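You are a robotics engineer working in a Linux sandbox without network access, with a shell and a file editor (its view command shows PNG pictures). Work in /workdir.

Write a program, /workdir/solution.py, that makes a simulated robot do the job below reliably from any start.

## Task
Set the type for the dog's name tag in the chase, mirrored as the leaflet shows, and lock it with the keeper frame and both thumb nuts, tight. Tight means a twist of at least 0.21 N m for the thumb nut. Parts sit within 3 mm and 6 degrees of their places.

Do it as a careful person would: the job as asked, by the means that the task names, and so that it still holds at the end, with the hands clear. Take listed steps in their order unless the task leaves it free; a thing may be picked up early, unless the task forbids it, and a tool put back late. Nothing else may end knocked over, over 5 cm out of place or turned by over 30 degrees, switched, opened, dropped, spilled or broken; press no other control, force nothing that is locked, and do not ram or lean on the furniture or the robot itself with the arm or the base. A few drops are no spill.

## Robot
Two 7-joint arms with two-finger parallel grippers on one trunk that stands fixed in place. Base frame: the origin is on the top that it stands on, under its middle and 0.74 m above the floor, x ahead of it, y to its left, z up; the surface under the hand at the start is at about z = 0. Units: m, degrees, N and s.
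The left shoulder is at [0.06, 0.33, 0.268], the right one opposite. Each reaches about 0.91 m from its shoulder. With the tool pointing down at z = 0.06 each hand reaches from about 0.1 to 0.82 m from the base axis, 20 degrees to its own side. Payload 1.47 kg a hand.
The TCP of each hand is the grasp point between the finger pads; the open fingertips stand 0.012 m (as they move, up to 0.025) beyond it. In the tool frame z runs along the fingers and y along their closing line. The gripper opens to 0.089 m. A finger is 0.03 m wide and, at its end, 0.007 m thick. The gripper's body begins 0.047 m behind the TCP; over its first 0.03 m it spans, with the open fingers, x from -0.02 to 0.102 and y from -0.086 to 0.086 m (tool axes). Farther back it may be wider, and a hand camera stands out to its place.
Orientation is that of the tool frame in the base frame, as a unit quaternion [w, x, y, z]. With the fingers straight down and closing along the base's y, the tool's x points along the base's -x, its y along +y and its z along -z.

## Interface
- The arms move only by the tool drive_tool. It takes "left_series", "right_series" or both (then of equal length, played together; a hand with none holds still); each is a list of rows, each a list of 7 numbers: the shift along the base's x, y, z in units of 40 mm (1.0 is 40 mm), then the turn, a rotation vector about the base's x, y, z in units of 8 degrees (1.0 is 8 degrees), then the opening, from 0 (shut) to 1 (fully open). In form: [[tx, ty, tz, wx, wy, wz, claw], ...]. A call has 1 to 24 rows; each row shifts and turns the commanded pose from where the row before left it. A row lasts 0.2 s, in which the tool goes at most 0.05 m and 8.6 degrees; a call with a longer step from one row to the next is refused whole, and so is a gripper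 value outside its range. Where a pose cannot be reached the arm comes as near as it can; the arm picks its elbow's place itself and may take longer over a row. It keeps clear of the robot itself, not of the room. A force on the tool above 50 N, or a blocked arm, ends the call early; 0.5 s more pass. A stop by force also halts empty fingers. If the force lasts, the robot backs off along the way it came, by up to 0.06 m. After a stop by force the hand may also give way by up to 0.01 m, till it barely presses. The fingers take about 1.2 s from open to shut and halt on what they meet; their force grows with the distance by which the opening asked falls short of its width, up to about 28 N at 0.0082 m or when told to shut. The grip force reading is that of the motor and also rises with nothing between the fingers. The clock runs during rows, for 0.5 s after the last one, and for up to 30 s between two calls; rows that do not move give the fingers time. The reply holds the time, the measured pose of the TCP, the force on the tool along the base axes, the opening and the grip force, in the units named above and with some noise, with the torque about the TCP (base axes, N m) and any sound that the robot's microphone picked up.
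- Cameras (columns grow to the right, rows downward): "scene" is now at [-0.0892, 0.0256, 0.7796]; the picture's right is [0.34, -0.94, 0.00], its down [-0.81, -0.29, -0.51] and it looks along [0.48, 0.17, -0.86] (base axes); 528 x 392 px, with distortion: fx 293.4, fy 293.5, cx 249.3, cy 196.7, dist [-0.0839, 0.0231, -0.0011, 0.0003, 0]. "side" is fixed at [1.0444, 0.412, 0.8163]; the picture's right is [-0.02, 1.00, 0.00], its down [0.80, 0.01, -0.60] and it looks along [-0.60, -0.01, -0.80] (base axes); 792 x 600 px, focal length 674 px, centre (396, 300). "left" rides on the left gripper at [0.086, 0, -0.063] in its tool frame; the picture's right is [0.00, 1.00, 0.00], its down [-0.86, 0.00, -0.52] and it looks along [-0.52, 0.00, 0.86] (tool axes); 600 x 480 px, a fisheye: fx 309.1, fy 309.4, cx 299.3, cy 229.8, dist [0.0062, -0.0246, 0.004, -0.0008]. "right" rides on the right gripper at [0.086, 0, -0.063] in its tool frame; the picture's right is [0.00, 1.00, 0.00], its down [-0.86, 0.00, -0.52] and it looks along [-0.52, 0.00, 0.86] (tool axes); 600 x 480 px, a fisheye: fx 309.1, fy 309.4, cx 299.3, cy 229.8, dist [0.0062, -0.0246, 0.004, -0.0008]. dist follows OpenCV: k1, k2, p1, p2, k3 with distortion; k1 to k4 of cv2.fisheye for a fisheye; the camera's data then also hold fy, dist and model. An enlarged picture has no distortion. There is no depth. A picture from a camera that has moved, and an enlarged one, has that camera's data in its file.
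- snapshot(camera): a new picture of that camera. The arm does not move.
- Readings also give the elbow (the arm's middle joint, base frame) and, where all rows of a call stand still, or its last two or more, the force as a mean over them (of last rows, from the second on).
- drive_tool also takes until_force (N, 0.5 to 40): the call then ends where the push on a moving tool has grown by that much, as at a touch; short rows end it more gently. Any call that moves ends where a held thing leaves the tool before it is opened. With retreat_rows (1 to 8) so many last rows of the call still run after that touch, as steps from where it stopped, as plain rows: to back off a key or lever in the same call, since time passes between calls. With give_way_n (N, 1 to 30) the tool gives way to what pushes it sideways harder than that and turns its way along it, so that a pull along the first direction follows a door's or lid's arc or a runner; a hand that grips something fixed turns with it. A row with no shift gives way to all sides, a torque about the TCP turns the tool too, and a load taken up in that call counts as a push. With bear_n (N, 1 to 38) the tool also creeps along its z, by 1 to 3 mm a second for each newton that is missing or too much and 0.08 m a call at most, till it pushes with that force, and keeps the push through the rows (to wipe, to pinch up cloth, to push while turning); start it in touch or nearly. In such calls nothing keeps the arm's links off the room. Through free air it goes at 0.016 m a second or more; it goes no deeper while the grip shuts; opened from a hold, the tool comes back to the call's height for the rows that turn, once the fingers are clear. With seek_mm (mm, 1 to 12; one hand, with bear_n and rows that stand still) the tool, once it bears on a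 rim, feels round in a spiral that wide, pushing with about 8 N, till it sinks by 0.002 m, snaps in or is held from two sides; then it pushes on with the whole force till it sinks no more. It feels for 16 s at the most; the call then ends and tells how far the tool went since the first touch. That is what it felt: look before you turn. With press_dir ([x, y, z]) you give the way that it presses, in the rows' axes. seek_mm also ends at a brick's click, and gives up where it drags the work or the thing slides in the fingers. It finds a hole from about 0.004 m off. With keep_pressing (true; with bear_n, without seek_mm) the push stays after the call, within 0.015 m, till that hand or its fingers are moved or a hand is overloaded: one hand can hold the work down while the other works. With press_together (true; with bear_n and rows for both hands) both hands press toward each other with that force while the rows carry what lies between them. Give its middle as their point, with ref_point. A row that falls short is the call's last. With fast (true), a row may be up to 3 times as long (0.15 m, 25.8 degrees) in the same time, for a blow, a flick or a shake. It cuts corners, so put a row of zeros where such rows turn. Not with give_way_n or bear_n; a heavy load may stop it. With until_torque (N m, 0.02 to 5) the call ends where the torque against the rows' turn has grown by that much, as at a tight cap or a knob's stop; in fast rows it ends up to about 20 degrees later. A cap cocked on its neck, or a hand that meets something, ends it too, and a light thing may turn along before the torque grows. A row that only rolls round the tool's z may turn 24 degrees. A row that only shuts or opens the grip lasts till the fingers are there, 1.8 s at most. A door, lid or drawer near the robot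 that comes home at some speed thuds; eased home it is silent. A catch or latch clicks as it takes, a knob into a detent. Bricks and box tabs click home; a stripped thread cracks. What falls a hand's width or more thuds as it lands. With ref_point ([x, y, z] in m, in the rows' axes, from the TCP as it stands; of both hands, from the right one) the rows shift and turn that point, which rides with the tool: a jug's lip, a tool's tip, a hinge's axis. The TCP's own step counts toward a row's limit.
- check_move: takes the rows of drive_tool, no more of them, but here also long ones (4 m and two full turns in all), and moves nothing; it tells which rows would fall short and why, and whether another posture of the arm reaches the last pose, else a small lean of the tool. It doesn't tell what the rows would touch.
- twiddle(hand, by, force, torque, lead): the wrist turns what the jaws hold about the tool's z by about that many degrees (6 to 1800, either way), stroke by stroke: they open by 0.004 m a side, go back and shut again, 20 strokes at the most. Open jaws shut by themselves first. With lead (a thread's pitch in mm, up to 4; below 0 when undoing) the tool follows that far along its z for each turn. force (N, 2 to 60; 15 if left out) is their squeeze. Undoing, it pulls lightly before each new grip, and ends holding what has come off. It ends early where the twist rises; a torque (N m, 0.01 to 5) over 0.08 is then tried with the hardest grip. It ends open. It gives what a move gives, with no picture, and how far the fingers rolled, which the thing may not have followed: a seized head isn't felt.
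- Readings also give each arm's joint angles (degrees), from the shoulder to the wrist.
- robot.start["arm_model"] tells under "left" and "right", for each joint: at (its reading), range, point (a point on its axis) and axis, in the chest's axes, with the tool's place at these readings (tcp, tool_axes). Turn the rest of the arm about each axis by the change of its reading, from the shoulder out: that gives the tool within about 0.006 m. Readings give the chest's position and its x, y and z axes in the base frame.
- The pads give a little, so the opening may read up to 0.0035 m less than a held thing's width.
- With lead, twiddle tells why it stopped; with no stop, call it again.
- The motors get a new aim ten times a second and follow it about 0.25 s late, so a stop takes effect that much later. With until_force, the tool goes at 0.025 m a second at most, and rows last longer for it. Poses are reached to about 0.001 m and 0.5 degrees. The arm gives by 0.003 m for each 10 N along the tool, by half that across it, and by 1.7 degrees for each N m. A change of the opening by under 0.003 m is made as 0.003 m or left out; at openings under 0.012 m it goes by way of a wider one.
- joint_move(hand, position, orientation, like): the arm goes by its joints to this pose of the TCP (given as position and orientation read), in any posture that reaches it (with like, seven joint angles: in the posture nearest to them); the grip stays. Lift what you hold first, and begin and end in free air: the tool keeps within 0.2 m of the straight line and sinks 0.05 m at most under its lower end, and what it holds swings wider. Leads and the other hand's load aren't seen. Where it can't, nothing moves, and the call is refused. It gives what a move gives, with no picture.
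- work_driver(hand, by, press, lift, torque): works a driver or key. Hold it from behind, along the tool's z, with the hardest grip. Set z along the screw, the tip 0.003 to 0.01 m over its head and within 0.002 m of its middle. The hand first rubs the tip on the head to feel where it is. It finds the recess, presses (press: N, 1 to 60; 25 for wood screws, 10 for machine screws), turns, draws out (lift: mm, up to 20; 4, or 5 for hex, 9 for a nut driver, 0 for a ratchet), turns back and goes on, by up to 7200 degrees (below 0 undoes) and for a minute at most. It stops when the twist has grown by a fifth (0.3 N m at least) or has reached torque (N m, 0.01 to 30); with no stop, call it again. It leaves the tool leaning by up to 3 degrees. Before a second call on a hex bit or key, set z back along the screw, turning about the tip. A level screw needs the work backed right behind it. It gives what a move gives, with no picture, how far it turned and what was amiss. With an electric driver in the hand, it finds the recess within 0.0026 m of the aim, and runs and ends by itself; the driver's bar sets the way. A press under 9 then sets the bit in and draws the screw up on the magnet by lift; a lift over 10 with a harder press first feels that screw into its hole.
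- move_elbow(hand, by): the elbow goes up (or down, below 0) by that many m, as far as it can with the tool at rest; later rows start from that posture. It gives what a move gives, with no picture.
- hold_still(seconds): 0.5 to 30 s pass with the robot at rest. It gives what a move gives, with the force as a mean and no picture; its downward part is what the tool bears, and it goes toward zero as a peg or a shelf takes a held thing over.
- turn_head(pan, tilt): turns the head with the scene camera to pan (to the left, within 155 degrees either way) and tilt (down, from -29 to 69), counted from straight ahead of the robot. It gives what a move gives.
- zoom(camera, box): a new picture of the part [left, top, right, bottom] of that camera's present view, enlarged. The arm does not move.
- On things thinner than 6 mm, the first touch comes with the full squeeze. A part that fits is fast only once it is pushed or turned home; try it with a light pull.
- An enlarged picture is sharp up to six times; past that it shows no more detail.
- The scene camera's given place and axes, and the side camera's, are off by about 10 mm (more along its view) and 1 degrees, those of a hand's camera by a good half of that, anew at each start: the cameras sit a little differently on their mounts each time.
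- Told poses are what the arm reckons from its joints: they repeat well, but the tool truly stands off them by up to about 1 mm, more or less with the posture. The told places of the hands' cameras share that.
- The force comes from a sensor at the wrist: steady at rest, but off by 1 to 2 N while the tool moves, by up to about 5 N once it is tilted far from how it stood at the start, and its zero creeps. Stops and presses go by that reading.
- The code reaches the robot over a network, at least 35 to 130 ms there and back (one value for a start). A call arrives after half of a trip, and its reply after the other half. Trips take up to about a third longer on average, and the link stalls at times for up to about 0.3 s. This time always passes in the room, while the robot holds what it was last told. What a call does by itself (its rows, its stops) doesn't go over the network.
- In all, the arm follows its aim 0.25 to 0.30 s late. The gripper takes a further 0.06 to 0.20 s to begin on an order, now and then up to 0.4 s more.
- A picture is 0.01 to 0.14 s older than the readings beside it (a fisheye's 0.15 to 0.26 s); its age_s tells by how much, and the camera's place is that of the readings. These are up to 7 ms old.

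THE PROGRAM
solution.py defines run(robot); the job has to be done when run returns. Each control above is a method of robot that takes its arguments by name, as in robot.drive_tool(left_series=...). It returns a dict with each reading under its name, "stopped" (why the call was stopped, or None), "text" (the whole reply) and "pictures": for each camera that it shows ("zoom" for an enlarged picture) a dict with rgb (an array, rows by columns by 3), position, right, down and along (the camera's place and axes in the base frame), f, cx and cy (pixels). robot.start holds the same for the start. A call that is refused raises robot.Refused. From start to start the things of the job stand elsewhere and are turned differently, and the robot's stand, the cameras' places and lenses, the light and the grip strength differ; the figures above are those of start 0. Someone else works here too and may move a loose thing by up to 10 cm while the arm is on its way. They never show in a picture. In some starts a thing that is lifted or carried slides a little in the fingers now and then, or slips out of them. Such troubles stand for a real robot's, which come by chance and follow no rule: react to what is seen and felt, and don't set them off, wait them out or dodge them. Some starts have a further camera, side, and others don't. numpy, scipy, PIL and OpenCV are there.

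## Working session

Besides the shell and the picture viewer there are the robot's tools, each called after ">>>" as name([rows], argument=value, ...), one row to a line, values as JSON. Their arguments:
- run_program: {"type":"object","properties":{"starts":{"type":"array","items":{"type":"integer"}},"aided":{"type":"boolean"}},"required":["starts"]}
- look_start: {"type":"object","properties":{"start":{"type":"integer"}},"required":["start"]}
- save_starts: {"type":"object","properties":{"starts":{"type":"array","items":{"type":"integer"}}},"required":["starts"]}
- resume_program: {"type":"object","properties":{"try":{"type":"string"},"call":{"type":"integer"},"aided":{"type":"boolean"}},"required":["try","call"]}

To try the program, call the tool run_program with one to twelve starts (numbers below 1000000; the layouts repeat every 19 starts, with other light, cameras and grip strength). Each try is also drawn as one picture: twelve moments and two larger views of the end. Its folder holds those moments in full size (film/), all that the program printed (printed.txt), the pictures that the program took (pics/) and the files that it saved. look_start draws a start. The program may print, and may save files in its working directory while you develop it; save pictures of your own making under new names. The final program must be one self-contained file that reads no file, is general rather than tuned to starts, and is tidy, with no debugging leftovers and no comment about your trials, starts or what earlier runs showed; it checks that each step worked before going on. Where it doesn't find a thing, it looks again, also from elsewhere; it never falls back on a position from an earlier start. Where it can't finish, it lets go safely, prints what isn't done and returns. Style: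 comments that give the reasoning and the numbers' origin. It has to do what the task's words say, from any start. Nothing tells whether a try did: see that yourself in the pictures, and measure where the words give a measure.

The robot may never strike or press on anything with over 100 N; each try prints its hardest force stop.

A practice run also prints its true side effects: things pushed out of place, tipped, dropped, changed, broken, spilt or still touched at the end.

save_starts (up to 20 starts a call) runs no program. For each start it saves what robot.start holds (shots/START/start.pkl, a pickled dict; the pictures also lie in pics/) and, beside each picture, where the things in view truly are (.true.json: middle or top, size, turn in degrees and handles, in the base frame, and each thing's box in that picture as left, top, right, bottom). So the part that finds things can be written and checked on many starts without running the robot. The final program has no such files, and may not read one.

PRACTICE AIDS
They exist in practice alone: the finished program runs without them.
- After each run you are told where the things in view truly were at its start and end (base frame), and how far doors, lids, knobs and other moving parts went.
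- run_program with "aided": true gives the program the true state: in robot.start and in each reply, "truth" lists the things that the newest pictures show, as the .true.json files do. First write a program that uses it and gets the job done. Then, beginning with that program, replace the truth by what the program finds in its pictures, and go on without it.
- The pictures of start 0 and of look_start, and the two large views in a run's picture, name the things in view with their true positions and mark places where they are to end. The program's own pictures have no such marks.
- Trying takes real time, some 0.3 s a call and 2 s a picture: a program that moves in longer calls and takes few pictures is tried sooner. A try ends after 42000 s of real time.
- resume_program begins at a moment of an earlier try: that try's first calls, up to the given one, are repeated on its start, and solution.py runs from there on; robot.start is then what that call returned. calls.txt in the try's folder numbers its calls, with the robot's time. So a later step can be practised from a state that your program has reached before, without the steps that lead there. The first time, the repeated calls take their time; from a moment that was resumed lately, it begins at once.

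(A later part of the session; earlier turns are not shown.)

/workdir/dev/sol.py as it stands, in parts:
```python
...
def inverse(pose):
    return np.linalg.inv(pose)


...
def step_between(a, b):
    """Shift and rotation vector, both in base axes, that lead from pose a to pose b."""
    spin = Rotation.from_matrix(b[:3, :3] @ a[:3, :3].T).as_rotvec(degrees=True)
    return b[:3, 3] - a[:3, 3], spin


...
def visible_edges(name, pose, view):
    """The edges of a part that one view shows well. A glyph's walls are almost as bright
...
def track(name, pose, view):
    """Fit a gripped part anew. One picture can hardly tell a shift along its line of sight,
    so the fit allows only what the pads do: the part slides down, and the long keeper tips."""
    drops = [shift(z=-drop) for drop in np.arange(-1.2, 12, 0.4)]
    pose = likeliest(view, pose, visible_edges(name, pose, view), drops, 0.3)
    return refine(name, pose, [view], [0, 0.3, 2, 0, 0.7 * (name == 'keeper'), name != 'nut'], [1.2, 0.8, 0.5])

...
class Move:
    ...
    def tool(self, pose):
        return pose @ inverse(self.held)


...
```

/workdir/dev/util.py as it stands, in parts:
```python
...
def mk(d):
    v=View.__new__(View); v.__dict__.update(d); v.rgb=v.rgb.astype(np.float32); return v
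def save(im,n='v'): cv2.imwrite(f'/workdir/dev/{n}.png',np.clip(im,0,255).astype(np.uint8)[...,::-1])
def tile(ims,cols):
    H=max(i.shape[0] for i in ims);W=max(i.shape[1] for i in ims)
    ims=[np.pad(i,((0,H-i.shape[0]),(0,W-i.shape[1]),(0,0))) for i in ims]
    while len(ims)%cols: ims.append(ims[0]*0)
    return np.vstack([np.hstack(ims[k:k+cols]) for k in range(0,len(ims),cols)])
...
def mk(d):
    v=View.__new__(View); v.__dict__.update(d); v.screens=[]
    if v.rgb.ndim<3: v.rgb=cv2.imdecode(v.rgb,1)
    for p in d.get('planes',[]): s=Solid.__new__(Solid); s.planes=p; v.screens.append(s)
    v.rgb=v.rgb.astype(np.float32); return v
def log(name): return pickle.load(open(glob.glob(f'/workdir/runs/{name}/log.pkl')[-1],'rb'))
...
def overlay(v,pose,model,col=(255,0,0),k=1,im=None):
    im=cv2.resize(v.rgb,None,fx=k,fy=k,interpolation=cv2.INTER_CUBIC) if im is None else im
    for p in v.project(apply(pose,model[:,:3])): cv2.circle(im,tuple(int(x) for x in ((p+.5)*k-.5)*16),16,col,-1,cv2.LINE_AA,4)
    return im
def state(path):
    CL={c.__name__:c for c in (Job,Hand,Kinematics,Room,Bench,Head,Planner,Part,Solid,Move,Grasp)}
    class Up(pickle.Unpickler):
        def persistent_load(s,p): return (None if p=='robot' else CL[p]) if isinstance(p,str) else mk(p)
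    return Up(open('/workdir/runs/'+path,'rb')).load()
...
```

```bash
cd /workdir; grep -v "ways\|stroke\|stud\|votes" runs/042_start46/say.txt | cut -c1-195 | awk '/ADV 1/{f=1} f' | sed -n '1,75p' | grep -v "chase ("; cd dev; cat > t6.py <<'E'
from util import *
ims=[]
for run,st,name,idx in (('042_start41','state_223.pkl','P',(41,42)),('042_start48','state_276.pkl','M',(63,64))):
    L=log(run); j=state(run+'/'+st); m=j.move
    for i in idx:
        v=mk(L[i][1]); p0=L[i][2]@m.held; t,s=track(name,p0,v); print(i,L[i][0],s,np.r_[step_between(np.eye(4),inverse(p0)@t)],np.r_[step_between(np.eye(4),m.grasp.tool@m.held)])
        ims.append(cv2.resize(overlay(v,t,visible_edges(name,t,v)),(500,500)))
L=log('042_start46')
for i in (55,56,57,61): ims.append(cv2.resize(mk(L[i][1]).rgb,(500,500)))
save(tile(ims,4))
E
python3 t6.py
```

```text
[233 276s L36] ADV 1  
[238 278s L38] E right [ 9.35  0.   38.57  0.   -0.   -1.   21.7 ] 37 True (295.3 -178.5 11.9 -45.0) [0. 0. 1.]
[240 283s L39]   at grasp (127.3 -62.2 0.0 -10.3) (127.3 -62.4 0.0 -10.4) 0.94
[243 286s L40]   gripped 22.0 (0.4 -0.1 0.2 0.0) 0.96
[247 291s L41]   tracked [ 0.   -0.   -1.3  -0.    0.   -0.21] 0.99
[250 294s L43]   tracked [ 0.    0.    0.01  0.   -0.   -0.17] 0.98
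[253 295s L45]   tracked [ 0.    0.01  0.   -0.   -0.   -0.13] 0.97
[255 298s L46]   tracked [-0.    0.02  0.01  0.   -0.   -0.27] 1.0
[255 298s L46]   in True (0.6 0.0 -0.4 0.2) [-1.61 -1.6   4.23]
[256 300s L46]   slid True (0.1 0.1 0.1 -0.0)
[259 303s L47]   set E (0.2 0.0 0.0 0.3) 1.0
[259 303s L47] ADV 2  
[264 306s L49] L right [10.1   0.   38.57  0.   -0.   -1.   21.7 ] 31 True (305.7 -188.9 11.9 -45.0) [0. 0. 1.]
[266 310s L50]   at grasp (404.7 -132.5 0.0 19.4) (404.8 -132.5 0.1 19.6) 0.98
[269 313s L51]   gripped 22.0 (-0.1 -0.1 0.1 -0.1) 0.95
[273 318s L52]   tracked [ 0.   -0.   -0.03  0.    0.   -0.61] 0.96
[276 322s L54]   tracked [ 0.   -0.01 -0.04 -0.   -0.   -0.61] 0.97
[279 323s L56]   tracked [ 0.   -0.01 -0.04 -0.   -0.   -0.6 ] 0.97
[281 326s L57]   tracked [-0.   -0.05 -0.04 -0.   -0.   -0.52] 1.0
[281 326s L57]   in False (0.6 0.2 0.1 0.3) [-1.57 -2.13  3.94]
[282 327s L57]   slid True (3.3 0.2 0.1 0.3)
[285 330s L58]   set L (3.3 0.3 0.0 0.1) 1.0
[285 330s L58]   TROUBLE the L does not sit in its place
[285 330s L58] ADV 2  
[285 330s L58]   recover 32.4 (314.9 -197.9 110.4 -44.7)
[309 372s L67]   suspect [ 310.08 -188.88   20.  ] [ 303.8  -189.06   28.1 ] [-0.01  0.17  0.98] [ 303.96 -191.18   25.85] [-0.02 -0.29 -0.96] -20 -0.04 0.46
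[309 372s L67]   suspect [ 310.08 -188.88   20.  ] [ 305.01 -189.31   28.16] [-0.    0.19  0.98] [ 305.51 -187.23   26.68] [-0.01  0.13  0.99] 150 0.44 0.37
[309 372s L67]   suspect [ 310.08 -188.88   20.  ] [ 304.42 -189.23   28.35] [-0.04  0.17  0.98] [ 306.64 -191.07   30.38] [-0.12  0.18  0.98] 169 0.35 0.44
[606 530s L76]   suspect [ 304.21 -191.58   13.  ] [ 305.07 -188.86   29.61] [-0.02  0.16  0.99] [ 306.67 -189.99   29.45] [ 0.09 -0.16 -0.98] -89 -0.14 0.46
[606 530s L76]   suspect [ 304.21 -191.58   13.  ] [ 304.81 -188.9    28.99] [-0.05  0.15  0.99] [ 306.74 -189.98   29.49] [ 0.09 -0.16 -0.98] -88 -0.14 0.44
[606 530s L76]   suspect [ 304.21 -191.58   13.  ] [ 304.94 -189.04   27.77] [-0.01  0.14  0.99] [ 303.6  -188.95   28.59] [-0.04 -0.18 -0.98] -27 -0.06 0.45
[632 589s L85]   suspect [ 300.   -195.79   20.  ] [ 304.43 -189.64   29.05] [-0.05  0.17  0.98] [ 307.04 -190.59   28.82] [-0.08  0.09  0.99] 220 0.52 0.51
[632 589s L85] ADV 2  doubt
[636 614s L85] L right [10.   -0.   37.62  0.    0.   -1.   21.7 ] 44 False (397.7 -125.4 0.0 -45.0) [0. 0. 1.]
[638 619s L85]   gripped 22.0 21.7
[643 630s L85]   down True [ 0.69  0.29 -0.35] [ 0.1 -0.2 -0.3]
[645 633s L85] ADV 2  doubt
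[649 640s L86]   set bone (-0.3 -0.5 -0.0 -0.0) 1.0
[650 640s L87]   set E (-0.2 -0.6 -0.0 0.0) 0.76
[650 640s L87] ADV 2  
[657 648s L89] L left [10.1   0.   38.57  0.   -0.   -1.   21.7 ] 23 True (305.7 -188.9 11.9 -45.0) [0. 0. 1.]
[659 652s L90]   at grasp (398.8 -125.6 0.0 -44.8) (398.8 -125.5 -0.2 -44.9) 1.0
[662 655s L91]   gripped 22.0 (-0.4 0.1 0.0 -0.4) 0.97
[666 659s L92]   tracked [ 0.   -0.05  0.02 -0.   -0.   -0.13] 0.95
[669 663s L94]   tracked [ 0.   -0.04  0.03 -0.    0.    0.1 ] 0.98
[672 664s L96]   tracked [ 0.   -0.04  0.03 -0.   -0.    0.11] 0.99
[674 666s L97]   tracked [-0.   -0.04  0.03  0.    0.    0.01] 0.99
[674 666s L97]   in False (0.4 -0.4 0.2 0.1) [-0.29  1.22  3.74]
[675 668s L97]   slid False (0.1 -0.5 0.3 0.1)
[678 672s L98]   set L (-0.1 -0.6 0.0 0.6) 0.79
[678 672s L98] ADV 3  
[686 682s L100] P right [ 8.6  -0.   38.57  0.    0.   -1.   21.7 ] 30 True (316.7 -199.9 11.9 -45.0) [0. 0. 1.]
[688 686s L101]   at grasp (287.1 78.3 0.0 26.7) (287.2 78.3 -0.2 26.6) 1.0
[691 689s L102]   gripped 22.0 (-0.5 -0.1 -0.2 -0.3) 1.0
[695 694s L103]   tracked [ 0.   -0.04 -0.06 -0.    0.   -0.18] 0.92
[698 697s L105]   tracked [-0.   -0.04 -0.12 -0.   -0.   -0.58] 0.74
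[701 698s L107]   tracked [-0.   -0.05 -0.08 -0.    0.   -0.43] 0.88
[703 701s L108]   tracked [ 0.   -0.05  0.02 -0.    0.    0.13] 0.98
[703 701s L108]   in True (0.9 0.3 -0.1 0.2) [ 0.3  0.2 -0.1]
[704 703s L108]   slid False (0.1 0.3 0.4 0.0)
[707 706s L109]   set P (0.1 0.5 0.0 0.2) 1.0
[707 706s L109] ADV 4  
[712 708s L111] A right [ 7.6  -0.   38.57  0.    0.   -1.   21.7 ] 30 True (329.4 -212.6 11.9 -45.0) [0. 0. 1.]
[714 713s L112]   at grasp (380.7 -5.9 0.0 -33.2) (380.7 -5.7 0.2 -33.4) 0.99
[717 715s L113]   gripped 22.0 (-0.7 -0.0 0.9 0.0) 0.96
[721 720s L114]   tracked [ 0.   -0.04 -0.03 -0.    0.   -0.78] 0.86
41 look/close_look/grip_exactly 0.7777777777777778 [ 0.    0.   -0.03  0.    0.   -0.13] [-0.13  0.09 -0.14 -0.    0.    0.58]
42 look/close_look/check_hold 0.54 [ 0.    0.02 -3.61  0.   -0.   -4.39] [-0.13  0.09 -0.14 -0.    0.    0.58]
63 look/close_look/grip_exactly 0.6826923076923077 [ 0.    0.    0.02 -0.    0.    0.04] [ 0.43  0.11 -0.3   0.07 -0.22 -0.03]
64 look/close_look/check_hold 0.5288461538461539 [ 0.    0.09  0.03 -0.    0.    0.01] [ 0.43  0.11 -0.3   0.07 -0.22 -0.03]
```

View /workdir/dev/v.png

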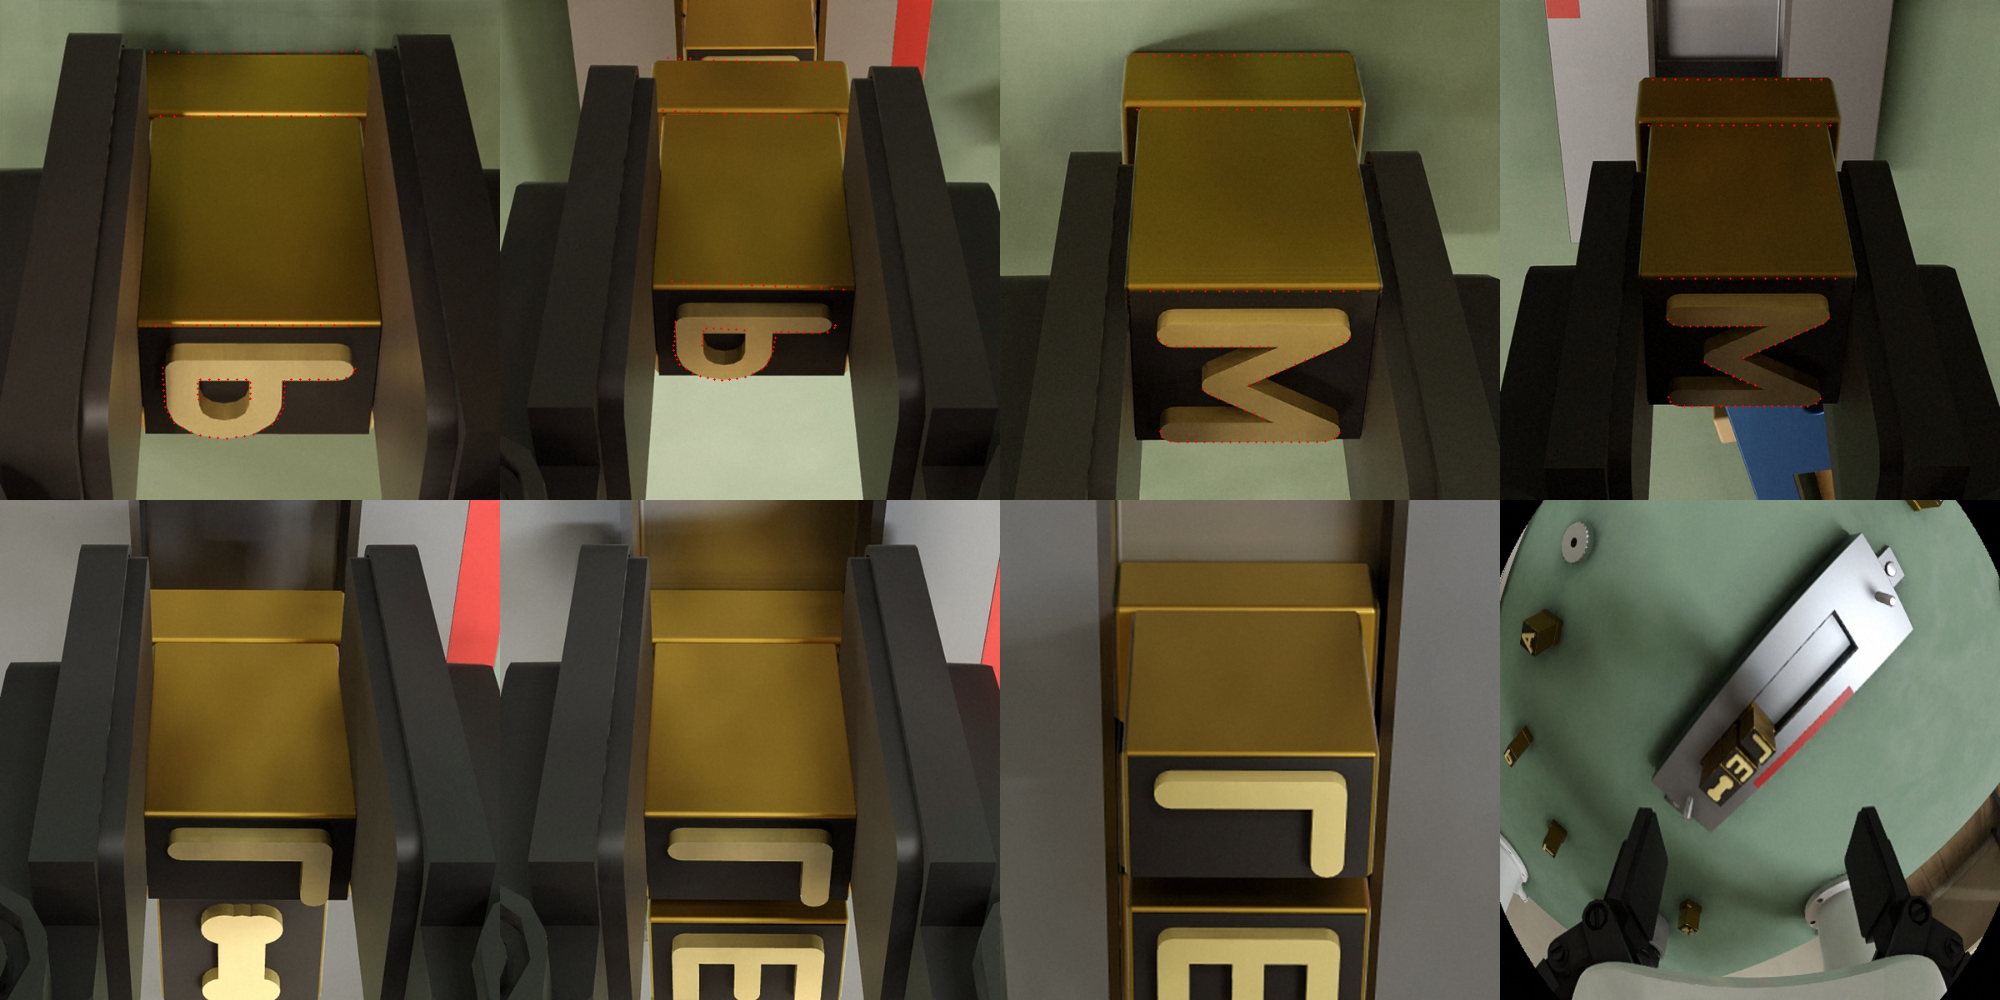

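```bash
cd /workdir && wc -l src/*.py && cat src/a_core.py
```

```text
   251 src/a_core.py
   203 src/b_arm.py
   299 src/c_vision.py
   286 src/d_plan.py
   230 src/e_bench.py
   238 src/e_fallen.py
   695 src/f_task.py
  2202 total
"""Set the name tag's type in the chase and lock it with the keeper and both nuts.

Lengths are in mm and angles in degrees; metres appear only in the robot's calls.
A pose is a 4 x 4 matrix in the base frame.
"""
from contextlib import suppress
from copy import copy
from functools import cached_property
from itertools import chain, product

import cv2
import numpy as np
from scipy.ndimage import gaussian_filter, gaussian_filter1d
from scipy.optimize import least_squares
from scipy.spatial import ConvexHull
from scipy.spatial.transform import Rotation


class Trouble(Exception):
    """A step did not work; the caller may look again and retry."""


# ---------------------------------------------------------------- poses

def shift(x=0.0, y=0.0, z=0.0):
    pose = np.eye(4)
    pose[:3, 3] = x, y, z
    return pose


def turn(x=0.0, y=0.0, z=0.0):
    """The pose that turns by this rotation vector."""
    pose = np.eye(4)
    pose[:3, :3] = cv2.Rodrigues(np.radians([float(x), float(y), float(z)]))[0]
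    return pose


def level(x, y, z=0.0, yaw=0.0):
    return shift(x, y, z) @ turn(z=yaw)


def inverse(pose):
    return np.linalg.inv(pose)


def apply(pose, points):
    return np.asarray(points, float) @ pose[:3, :3].T + pose[:3, 3]


def yaw_of(pose):
    return np.degrees(np.arctan2(pose[1, 0], pose[0, 0]))


def wrap(angle):
    return (angle + 180.0) % 360.0 - 180.0


def step_between(a, b):
    """Shift and rotation vector, both in base axes, that lead from pose a to pose b."""
    spin = Rotation.from_matrix(b[:3, :3] @ a[:3, :3].T).as_rotvec(degrees=True)
    return b[:3, 3] - a[:3, 3], spin


def apart(a, b):
    """Distance of two poses along the table."""
    return np.hypot(*(a[:2, 3] - b[:2, 3]))


def is_near(a, b, distance, angle):
    move, spin = step_between(a, b)
    return np.linalg.norm(move) < distance and np.linalg.norm(spin) < angle


def grid(xs, ys, zs):
    return np.array([(x, y, z) for x in xs for y in ys for z in zs], float)


DOWN = turn(x=180)  # the tool pointing down, its camera on the +x side


# ---------------------------------------------------------------- pictures

class View:
    """A picture together with its camera's pose (x right, y down, z along)."""

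    def __init__(self, picture):
        self.rgb = np.asarray(picture['rgb'], np.float32)
        self.focal = np.array([picture['f'], picture.get('fy', picture['f'])])
        self.centre = np.array([picture['cx'], picture['cy']]) - 0.5
        self.lens, self.dist = picture.get('model'), picture.get('dist')
        self.pose = shift(*np.asarray(picture['position']) * 1000)
        axes = np.array([picture[k] for k in ('right', 'down', 'along')]).T
        self.pose[:3, :3] = Rotation.from_matrix(axes).as_matrix()
        self.screens = []  # solids known to stand in the picture

    @cached_property
    def masks(self):
        """Which pixels have the colour of the table, brass, the keeper or the stripe, or none.
        Hues are log(red / green) and log(blue / green), less the same for the green table,
        which takes out the camera's colour cast and the shadows."""
        smooth = np.log(cv2.GaussianBlur(self.rgb, (0, 0), 1.0) + 8)
        hue = smooth[..., ::2] - smooth[..., 1:2]
        greenness = -hue.max(2)
        hue -= np.median(hue[greenness >= np.percentile(greenness, 85)], axis=0)
        red, blue = hue.transpose(2, 0, 1)
        masks = {'table': (np.abs(red) < 0.13) & (np.abs(blue) < 0.25) & (red + blue < 0.2),
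                 'brass': (red > 0.15) & (red < 0.75) & (red - blue > 0.4),
                 'blue': (blue > 0.35) & (blue - red > 0.55),
                 'red': (red > 0.5) & (blue > -0.08)}
        plain, light = ~np.any(list(masks.values()), 0), smooth.mean(2)
        masks['dark'] = plain & (light < np.median(light[greenness > np.median(greenness)]) - 0.55)
        masks['grey'] = plain & ~masks['dark']
        return {name: mask.astype(np.float32) for name, mask in masks.items()}

    def project(self, points):
        local = (np.asarray(points, float) - self.pose[:3, 3]) @ self.pose[:3, :3]
        xy = local[..., :2] / np.maximum(local[..., 2:], 1.0)
        r2 = (xy ** 2).sum(-1, keepdims=True) + 1e-12
        if self.lens == 'fisheye':
            t = np.arctan(np.sqrt(r2))
            xy = xy / np.sqrt(r2) * t * np.polyval([*self.dist[::-1], 1], t * t)
        elif self.dist is not None:
            k1, k2, p1, p2, k3 = self.dist
            skew = 2 * (p2 * xy[..., :1] + p1 * xy[..., 1:])
            xy = xy * (np.polyval([k3, k2, k1, 1], r2) + skew) + r2 * [p2, p1]
        return xy * self.focal + self.centre

    def shows(self, pixels, margin=2):
        size = np.array(self.rgb.shape[1::-1])
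        return ((pixels >= margin) & (pixels <= size - 1 - margin)).all(-1)

    def sees(self, points):
        """Which points no known solid hides."""
        hidden = [solid.hides(self.pose[:3, 3], points) for solid in self.screens]
        return ~np.any([np.zeros(len(points), bool), *hidden], 0)

    def sample(self, pixels, image=None):
        """Values at an (n, m, 2) array of pixel positions; 0 outside the picture."""
        image = self.rgb if image is None else image
        return cv2.remap(image, pixels.astype(np.float32), None, cv2.INTER_LINEAR)

    def scale(self, point):
        """Pixels per mm at a point."""
        return self.focal[0] / max((point - self.pose[:3, 3]) @ self.pose[:3, 2], 1.0)

    def flat(self, plane, half, per_mm, image=None):
        """The square of +-half about a pose, seen squarely: columns run along its x,
        rows along its y, and the pose's origin is the middle pixel."""
        image = self.rgb if image is None else image
        ticks = np.arange(-round(half * per_mm), round(half * per_mm) + 1) / per_mm
        x, y = np.meshgrid(ticks, ticks)
        shrink = self.scale(plane[:3, 3]) / per_mm
        if shrink > 1.5:
            image = cv2.GaussianBlur(image, (0, 0), min(0.35 * shrink, 8))
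        return self.sample(self.project(apply(plane, np.dstack([x, y, 0 * x]))), image)

    def box_round(self, points, pad):
        """The zoom box that holds these points, or None if they are out of view."""
        pixels, size = self.project(points), np.array(self.rgb.shape[1::-1])
        low = np.clip(pixels.min(0) - pad, 0, size)
        high = np.clip(pixels.max(0) + pad, 0, size)
        return [int(v) for v in (*low, *high)] if (high - low).min() >= 12 else None


def lines(*segments):
    """Edge model from (start, end, count): rows of a point and the edge's direction."""
    rows = []
    for start, end, count in segments:
        start, along = np.array(start, float), np.subtract(end, start)
        for t in np.linspace(0.06, 0.94, count):
            rows.append([*(start + t * along), *(along / np.linalg.norm(along))])
    return np.array(rows)


def rectangle(half_x, half_y, z, along, across):
    corners = [(-half_x, -half_y, z), (half_x, -half_y, z), (half_x, half_y, z), (-half_x, half_y, z)]
    return lines(*[(corners[i], corners[(i + 1) % 4], across if i % 2 else along) for i in range(4)])


def circle(radius, z, count, x=0.0):
    a = np.arange(count) * 2 * np.pi / count
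    return np.c_[x + radius * np.cos(a), radius * np.sin(a), z + 0 * a, -np.sin(a), np.cos(a), 0 * a]


def drawn(view, pose, model):
    """A model in a picture: its pixels, and the directions along and across its edges."""
    pixels = view.project(apply(pose, model[:, :3]))
    along = view.project(apply(pose, model[:, :3] + 0.2 * model[:, 3:])) - pixels
    along /= np.linalg.norm(along, axis=1, keepdims=True) + 1e-9
    return pixels, along, along[:, ::-1] * [-1, 1]


def likeliest(view, pose, model, changes, blur):
    """Of some changes to a pose, the one that lays the model best on the picture's edges.
    blur (mm) suits the spacing of the changes."""
    if len(model) == 0:
        return pose
    normal = drawn(view, pose, model)[2]
    sigma = max(blur * view.scale(apply(pose, model[:, :3].mean(0))), 0.8)
    smooth = cv2.GaussianBlur(np.log(view.rgb + 12), (0, 0), sigma)
    pixels = view.project(np.array([apply(pose @ change, model[:, :3]) for change in changes]))
    slope = sum(view.sample(pixels, np.gradient(smooth, axis=1 - k)) * normal[:, k, None] for k in (0, 1))
    return pose @ changes[np.tanh(8 * sigma * np.linalg.norm(slope, axis=2)).sum(1).argmax()]


def find_edges(view, pose, model, reach):
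    """For each model point, the sharpest colour step within reach (mm) across its edge.
    Gives the pixels found, the edges' normals in the picture and which were found."""
    pixels, along, normal = drawn(view, pose, model)
    span = np.clip(reach * view.scale(apply(pose, model[:, :3].mean(0))), 2.0, 60.0)
    offsets = np.arange(-span - 2, span + 2.01, 0.25)
    across = pixels[:, None] + normal[:, None] * offsets[:, None]
    profile = np.mean([view.sample(across + k * along[:, None]) for k in range(-2, 3)], 0)
    slope = 4 * np.linalg.norm(gaussian_filter1d(profile, 4, axis=1, order=1), axis=2)
    rows, peak = np.arange(len(model)), 8 + slope[:, 8:-8].argmax(1)
    before, top, after = (slope[rows, peak + k] for k in (-1, 0, 1))
    fine = np.clip(0.5 * (before - after) / np.minimum(before - 2 * top + after, -1e-6), -1, 1)
    # 2 grey levels a pixel stands clear of the cameras' grain.
    found = (top > 2) & (top >= before) & (top >= after)
    found &= view.shows(across[:, 0]) & view.shows(across[:, -1])
    return pixels + normal * (offsets[peak] + 0.25 * fine)[:, None], normal, found


def fit_edges(sightings, pose, spread, reaches):
    """Fit a pose to the edges in one or more (view, model) pairs.

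    spread holds how far the pose may be off along and about its own axes; 0 keeps
    that axis fixed. Gives the pose and the share of model points that lie on an edge.
    """
    spread = np.array(spread, float)
    free, pivot = spread > 0, shift(z=sightings[0][1][:, 2].mean())

    def posed(x):
        d = np.zeros(6)
        d[free] = x * spread[free]
        return pose @ pivot @ shift(*d[:3]) @ turn(*d[3:]) @ inverse(pivot)

    def misses(x):
        moved = posed(x)
        return np.concatenate([
            ((view.project(apply(moved, model[:, :3])) - pixels) * normal).sum(1)[found] / unit
            for (view, model), (pixels, normal, found), unit in zip(sightings, edges, units)])

    # An edge is good to about 0.6 pixels, or to 0.1 mm where it is rounded.
    units = [max(0.6, 0.1 * view.scale(apply(pose, model[:, :3].mean(0)))) for view, model in sightings]
    x = np.zeros(free.sum())
    for i, reach in enumerate(reaches):
        edges = [find_edges(view, posed(x), model, reach) for view, model in sightings]
        x = least_squares(lambda v: np.r_[misses(v), v], x, loss='cauchy' if i else 'soft_l1').x
    return posed(x), (np.abs(misses(x)) < 2.5).sum() / sum(len(model) for _, model in sightings)
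```

```bash
cd /workdir && cat src/b_arm.py
```

```text
# ---------------------------------------------------------------- arms and hands

FULL_OPENING = 88.8
CAMERA_MOUNT = np.array([[0, -0.8554, -0.5180, 86], [1, 0, 0, 0],
                         [0, -0.5180, 0.8554, -63], [0, 0, 0, 1]])  # as given, in the tool frame
# What the fit to the fingers' rounded outlines lacks, measured against the level chase and by touch.
OUTLINE_BIAS = shift(0.5, 0, 16.7) @ turn(y=0.6) @ shift(z=-15)


def tip_reach(opening):
    """How far the fingertips stand beyond the TCP. They swing on 55 mm links, which
    gives the stated 12 mm when open and 25 mm at most."""
    return np.sqrt(55 ** 2 - (opening / 2 - 8.9) ** 2) - 30.0


def finger_edges(opening, side):
    """Outline of one finger in the tool frame, as measured in its camera's pictures:
    the pad's end and far edge, the plate's outer edge and its near corner.
    Also gives each point's way out of the finger."""
    model = lines(((-10, 0, -0.5), (10, 0, -0.5), 14), ((-14.8, 0, -34), (-14.8, 0, -6), 20),
                  ((15.58, 6.93, -11), (15.58, 6.93, -5), 8), ((15.37, 2.8, -1.35), (15.37, 5.6, -1.35), 8))
    model[:, 1:3] += opening / 2 - 0.08, 0.982 * tip_reach(opening) - 1.6
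    outward = np.array([[0, -1, 0]] * 34 + [[0, 1, 0]] * 8 + [[0.7, 0, 0.7]] * 8)
    return model * [1, side, 1, 1, side, 1], outward * [1, side, 1]


class Kinematics:
    """The arm's model from robot.start. Postures keep joint 3 at zero, so the elbow stays
    above the line from shoulder to wrist and each pose has just one posture."""

    def __init__(self, start, side):
        model = start['arm_model'][side]
        chest = shift(*np.array(start['chest position']) * 1000)
        chest[:3, :3] = np.array(start['chest axes']).T
        self.at, self.range = np.array(model['at']), np.array(model['range'])
        self.points = apply(chest, np.array(model['point']) * 1000)
        self.axes = np.array(model['axis']) @ chest[:3, :3].T
        self.axes /= np.linalg.norm(self.axes, axis=1, keepdims=True)
        tool = shift(*np.array(model['tcp']) * 1000)
        tool[:3, :3] = np.array(model['tool_axes']).T
        self.tool = chest @ tool
        self.shoulder = self.points[0]
        self.roll_sense = np.sign(self.axes[6] @ self.tool[:3, 2])  # the two arms count it oppositely

    def forward(self, joints):
        """The tool's pose, and a point on each joint's axis and that axis."""
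        rot, offset = np.eye(3), np.zeros(3)
        points, axes = np.empty((7, 3)), np.empty((7, 3))
        for i, angle in enumerate(np.radians(joints - self.at)):
            points[i], axes[i] = rot @ self.points[i] + offset, rot @ self.axes[i]
            rot = rot @ cv2.Rodrigues(self.axes[i] * angle)[0]
            offset = points[i] - rot @ self.points[i]
        moved = shift(*offset)
        moved[:3, :3] = rot
        return moved @ self.tool, points, axes

    def solve(self, pose):
        """The posture for a pose, or None if it lacks room to the joints' ends, to the
        stretched elbow (joint 4 near 23) or to the straight wrist (joint 6 near 0)."""
        wrist = apply(pose, [0, 0, -247]) - self.shoulder
        if np.linalg.norm(wrist) > 730:
            return None
        heading = np.degrees(np.arctan2(wrist[1], wrist[0])) * np.sign(self.axes[0, 2])
        joints, used = np.array([heading, 0, 0, 110, 0, 70, 0]), [0, 1, 3, 4, 5]
        for _ in range(30):
            tool, points, axes = self.forward(joints)
            miss = np.r_[pose[:3, 3] - tool[:3, 3], 200 * (pose[:3, 2] - tool[:3, 2])]
            if np.linalg.norm(miss) < 0.5:
                break
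            jacobian = np.c_[np.cross(axes, tool[:3, 3] - points), 200 * np.cross(axes, tool[:3, 2])][used]
            step = np.degrees(np.linalg.solve(jacobian @ jacobian.T + 20 * np.eye(5), jacobian @ miss))
            joints[used] += step * min(1, 25 / np.abs(step).max())
        else:
            return None
        joints[6] = step_between(tool, pose)[1] @ axes[6]
        inside = (joints > self.range[:, 0] + 4).all() and (joints < self.range[:, 1] - 4).all()
        return joints if inside and joints[3] > 36 and joints[5] > 10 else None


class Hand:
    """One arm with its gripper and its camera."""

    def __init__(self, robot, side):
        self.robot, self.side = robot, side
        self.kinematics = Kinematics(robot.start, side)
        self.opening_asked = FULL_OPENING
        self.read(robot.start)
        self.lens = View(robot.snapshot(camera=side)['pictures'][side])
        self.mount = CAMERA_MOUNT

    def read(self, reply):
        w, x, y, z = reply[self.side + '_orientation']
        self.pose = shift(*np.array(reply[self.side + '_position']) * 1000)
        self.pose[:3, :3] = Rotation.from_quat([x, y, z, w]).as_matrix()
        self.joints = np.array(reply[self.side + '_joint angles'], float)
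        self.opening = reply[self.side + '_grip_width'] * 1000
        self.force = np.array(reply.get(self.side + '_mean force', reply[self.side + '_ft_force']))
        self.torque = np.array(reply[self.side + '_torque'])
        self.stopped = reply['stopped']
        return reply

    @property
    def wound(self):
        """How far joint 7 is turned clockwise, as seen from behind the tool."""
        return self.joints[6] * self.kinematics.roll_sense

    def rows(self, start, end, speed=150.0, spin=35.0):
        """Rows of 0.2 s for a straight move at these speeds (mm and degrees a second)."""
        move, rot = step_between(start, end)
        count = int(max(np.linalg.norm(move) / speed, np.linalg.norm(rot) / spin) / 0.2) + 1
        row = [*(move / count / 40), *(rot / count / 8), self.opening_asked / FULL_OPENING]
        return [[float(v) for v in row]] * count

    def drive(self, rows, **options):
        for i in range(0, len(rows), 24):
            self.read(self.robot.drive_tool(**{self.side + '_series': rows[i:i + 24]}, **options))
            if self.stopped:
                break

    def rest(self, count=2):
        self.drive(self.rows(self.pose, self.pose) * count)

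    def grip(self, opening):
        if opening != self.opening_asked:
            self.opening_asked = opening
            self.rest()

    def move(self, *poses, speed=150.0, **options):
        """Straight lines through these poses. True unless the robot stopped on the way.
        Two still rows let the arm, which lags by 0.3 s, settle before it is read."""
        rows = [row for a, b in zip((self.pose, *poses), poses) for row in self.rows(a, b, speed)]
        self.drive(rows + self.rows(self.pose, self.pose) * 2, **options)
        return not self.stopped

    def roll(self, angle, spin=115.0, sink=0.0, **options):
        """Turn the upright tool clockwise, as seen from above. The first row stands still,
        so a new opening is reached before the turn begins."""
        count = int(abs(angle) / spin / 0.2) + 1
        axis, still = self.pose[:3, 2] / count, self.rows(self.pose, self.pose)
        row = [*(axis * sink / 40), *(axis * angle / 8), self.opening_asked / FULL_OPENING]
        self.drive(still + [[float(v) for v in row]] * count + still * 2, **options)

    def can_move(self, *poses):
        """Whether the robot, by its own model of itself, can go through these poses."""
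        rows = [self.rows(a, b, 1e5, 1e5)[0] for a, b in zip((self.pose, *poses), poses)]
        return 'fall short' not in self.robot.check_move(**{self.side + '_series': rows})['text']

    def swing(self, joints, pose=None):
        """Go to a posture by the joints."""
        pose = self.kinematics.forward(joints)[0] if pose is None else pose
        x, y, z, w = Rotation.from_matrix(pose[:3, :3]).as_quat().tolist()
        self.read(self.robot.joint_move(hand=self.side, position=(pose[:3, 3] / 1000).tolist(),
                                        orientation=[w, x, y, z], like=joints.tolist()))

    def look(self, points=None, pad=4):
        """An enlarged picture of these points, or the whole fisheye picture. The camera's
        told place wanders by 1 mm against the tool's, so it is taken from the tool's."""
        if points is None:
            view = View(self.robot.snapshot(camera=self.side)['pictures'][self.side])
        else:
            self.lens.pose = self.pose @ self.mount
            box = self.lens.box_round(points, pad)
            if box is None:
                raise Trouble('the hand camera cannot see the place')
            view = View(self.robot.zoom(camera=self.side, box=box)['pictures']['zoom'])
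        view.pose = self.pose @ self.mount
        return view

    def calibrate(self):
        """Find where the camera really sits (up to 12 mm off) from the fingers' outlines at
        two openings. Whatever it sees is then known relative to the fingers themselves."""
        self.mount, sightings, matches = CAMERA_MOUNT, [], []
        for opening, groups in ((FULL_OPENING, [(-1,), (1,)]), (30, [(-1, 1)])):
            self.grip(opening)
            for sides in groups:
                fingers = [finger_edges(self.opening, side) for side in sides]
                view = self.look(apply(self.pose, np.vstack([m[:, :3] for m, _ in fingers])), pad=32)
                view.pose = CAMERA_MOUNT
                for model, outward in fingers:
                    sightings.append((view, model))
                    matches.append(self.match_outline(view, model[:, :3], outward))

        def misses(d):
            return np.concatenate([(view.project(model[:, :3] + d) - pixels).ravel()
                                   for (view, model), pixels in zip(sightings, matches)])

        rough = shift(*least_squares(misses, np.zeros(3), loss='soft_l1', f_scale=5).x)
        fingers, share = fit_edges(sightings, rough, [10, 10, 10, 1, 1, 1], [3, 1.5, 0.6, 0.3])
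        self.mount = OUTLINE_BIAS @ inverse(fingers) @ CAMERA_MOUNT
        return share

    @staticmethod
    def match_outline(view, points, outward):
        """Slide a finger's outline over the picture to where it has black inside only."""
        value = view.rgb.max(2).astype(float)
        black, light = np.percentile(value, [15, 70])
        dark = cv2.GaussianBlur(np.clip(1.5 - 2 * (value - black) / (light - black + 1), 0, 1), (0, 0), 3)
        slides = grid(range(-180, 181, 3), range(-180, 181, 3), [0])[:, None, :2]
        inner, outer = (view.sample(view.project(points + k * outward) + slides, dark) for k in (-1, 1))
        seen = view.shows(view.project(points + outward) + slides)
        return view.project(points) + slides[((inner - outer) * seen).sum(1).argmax()]
```

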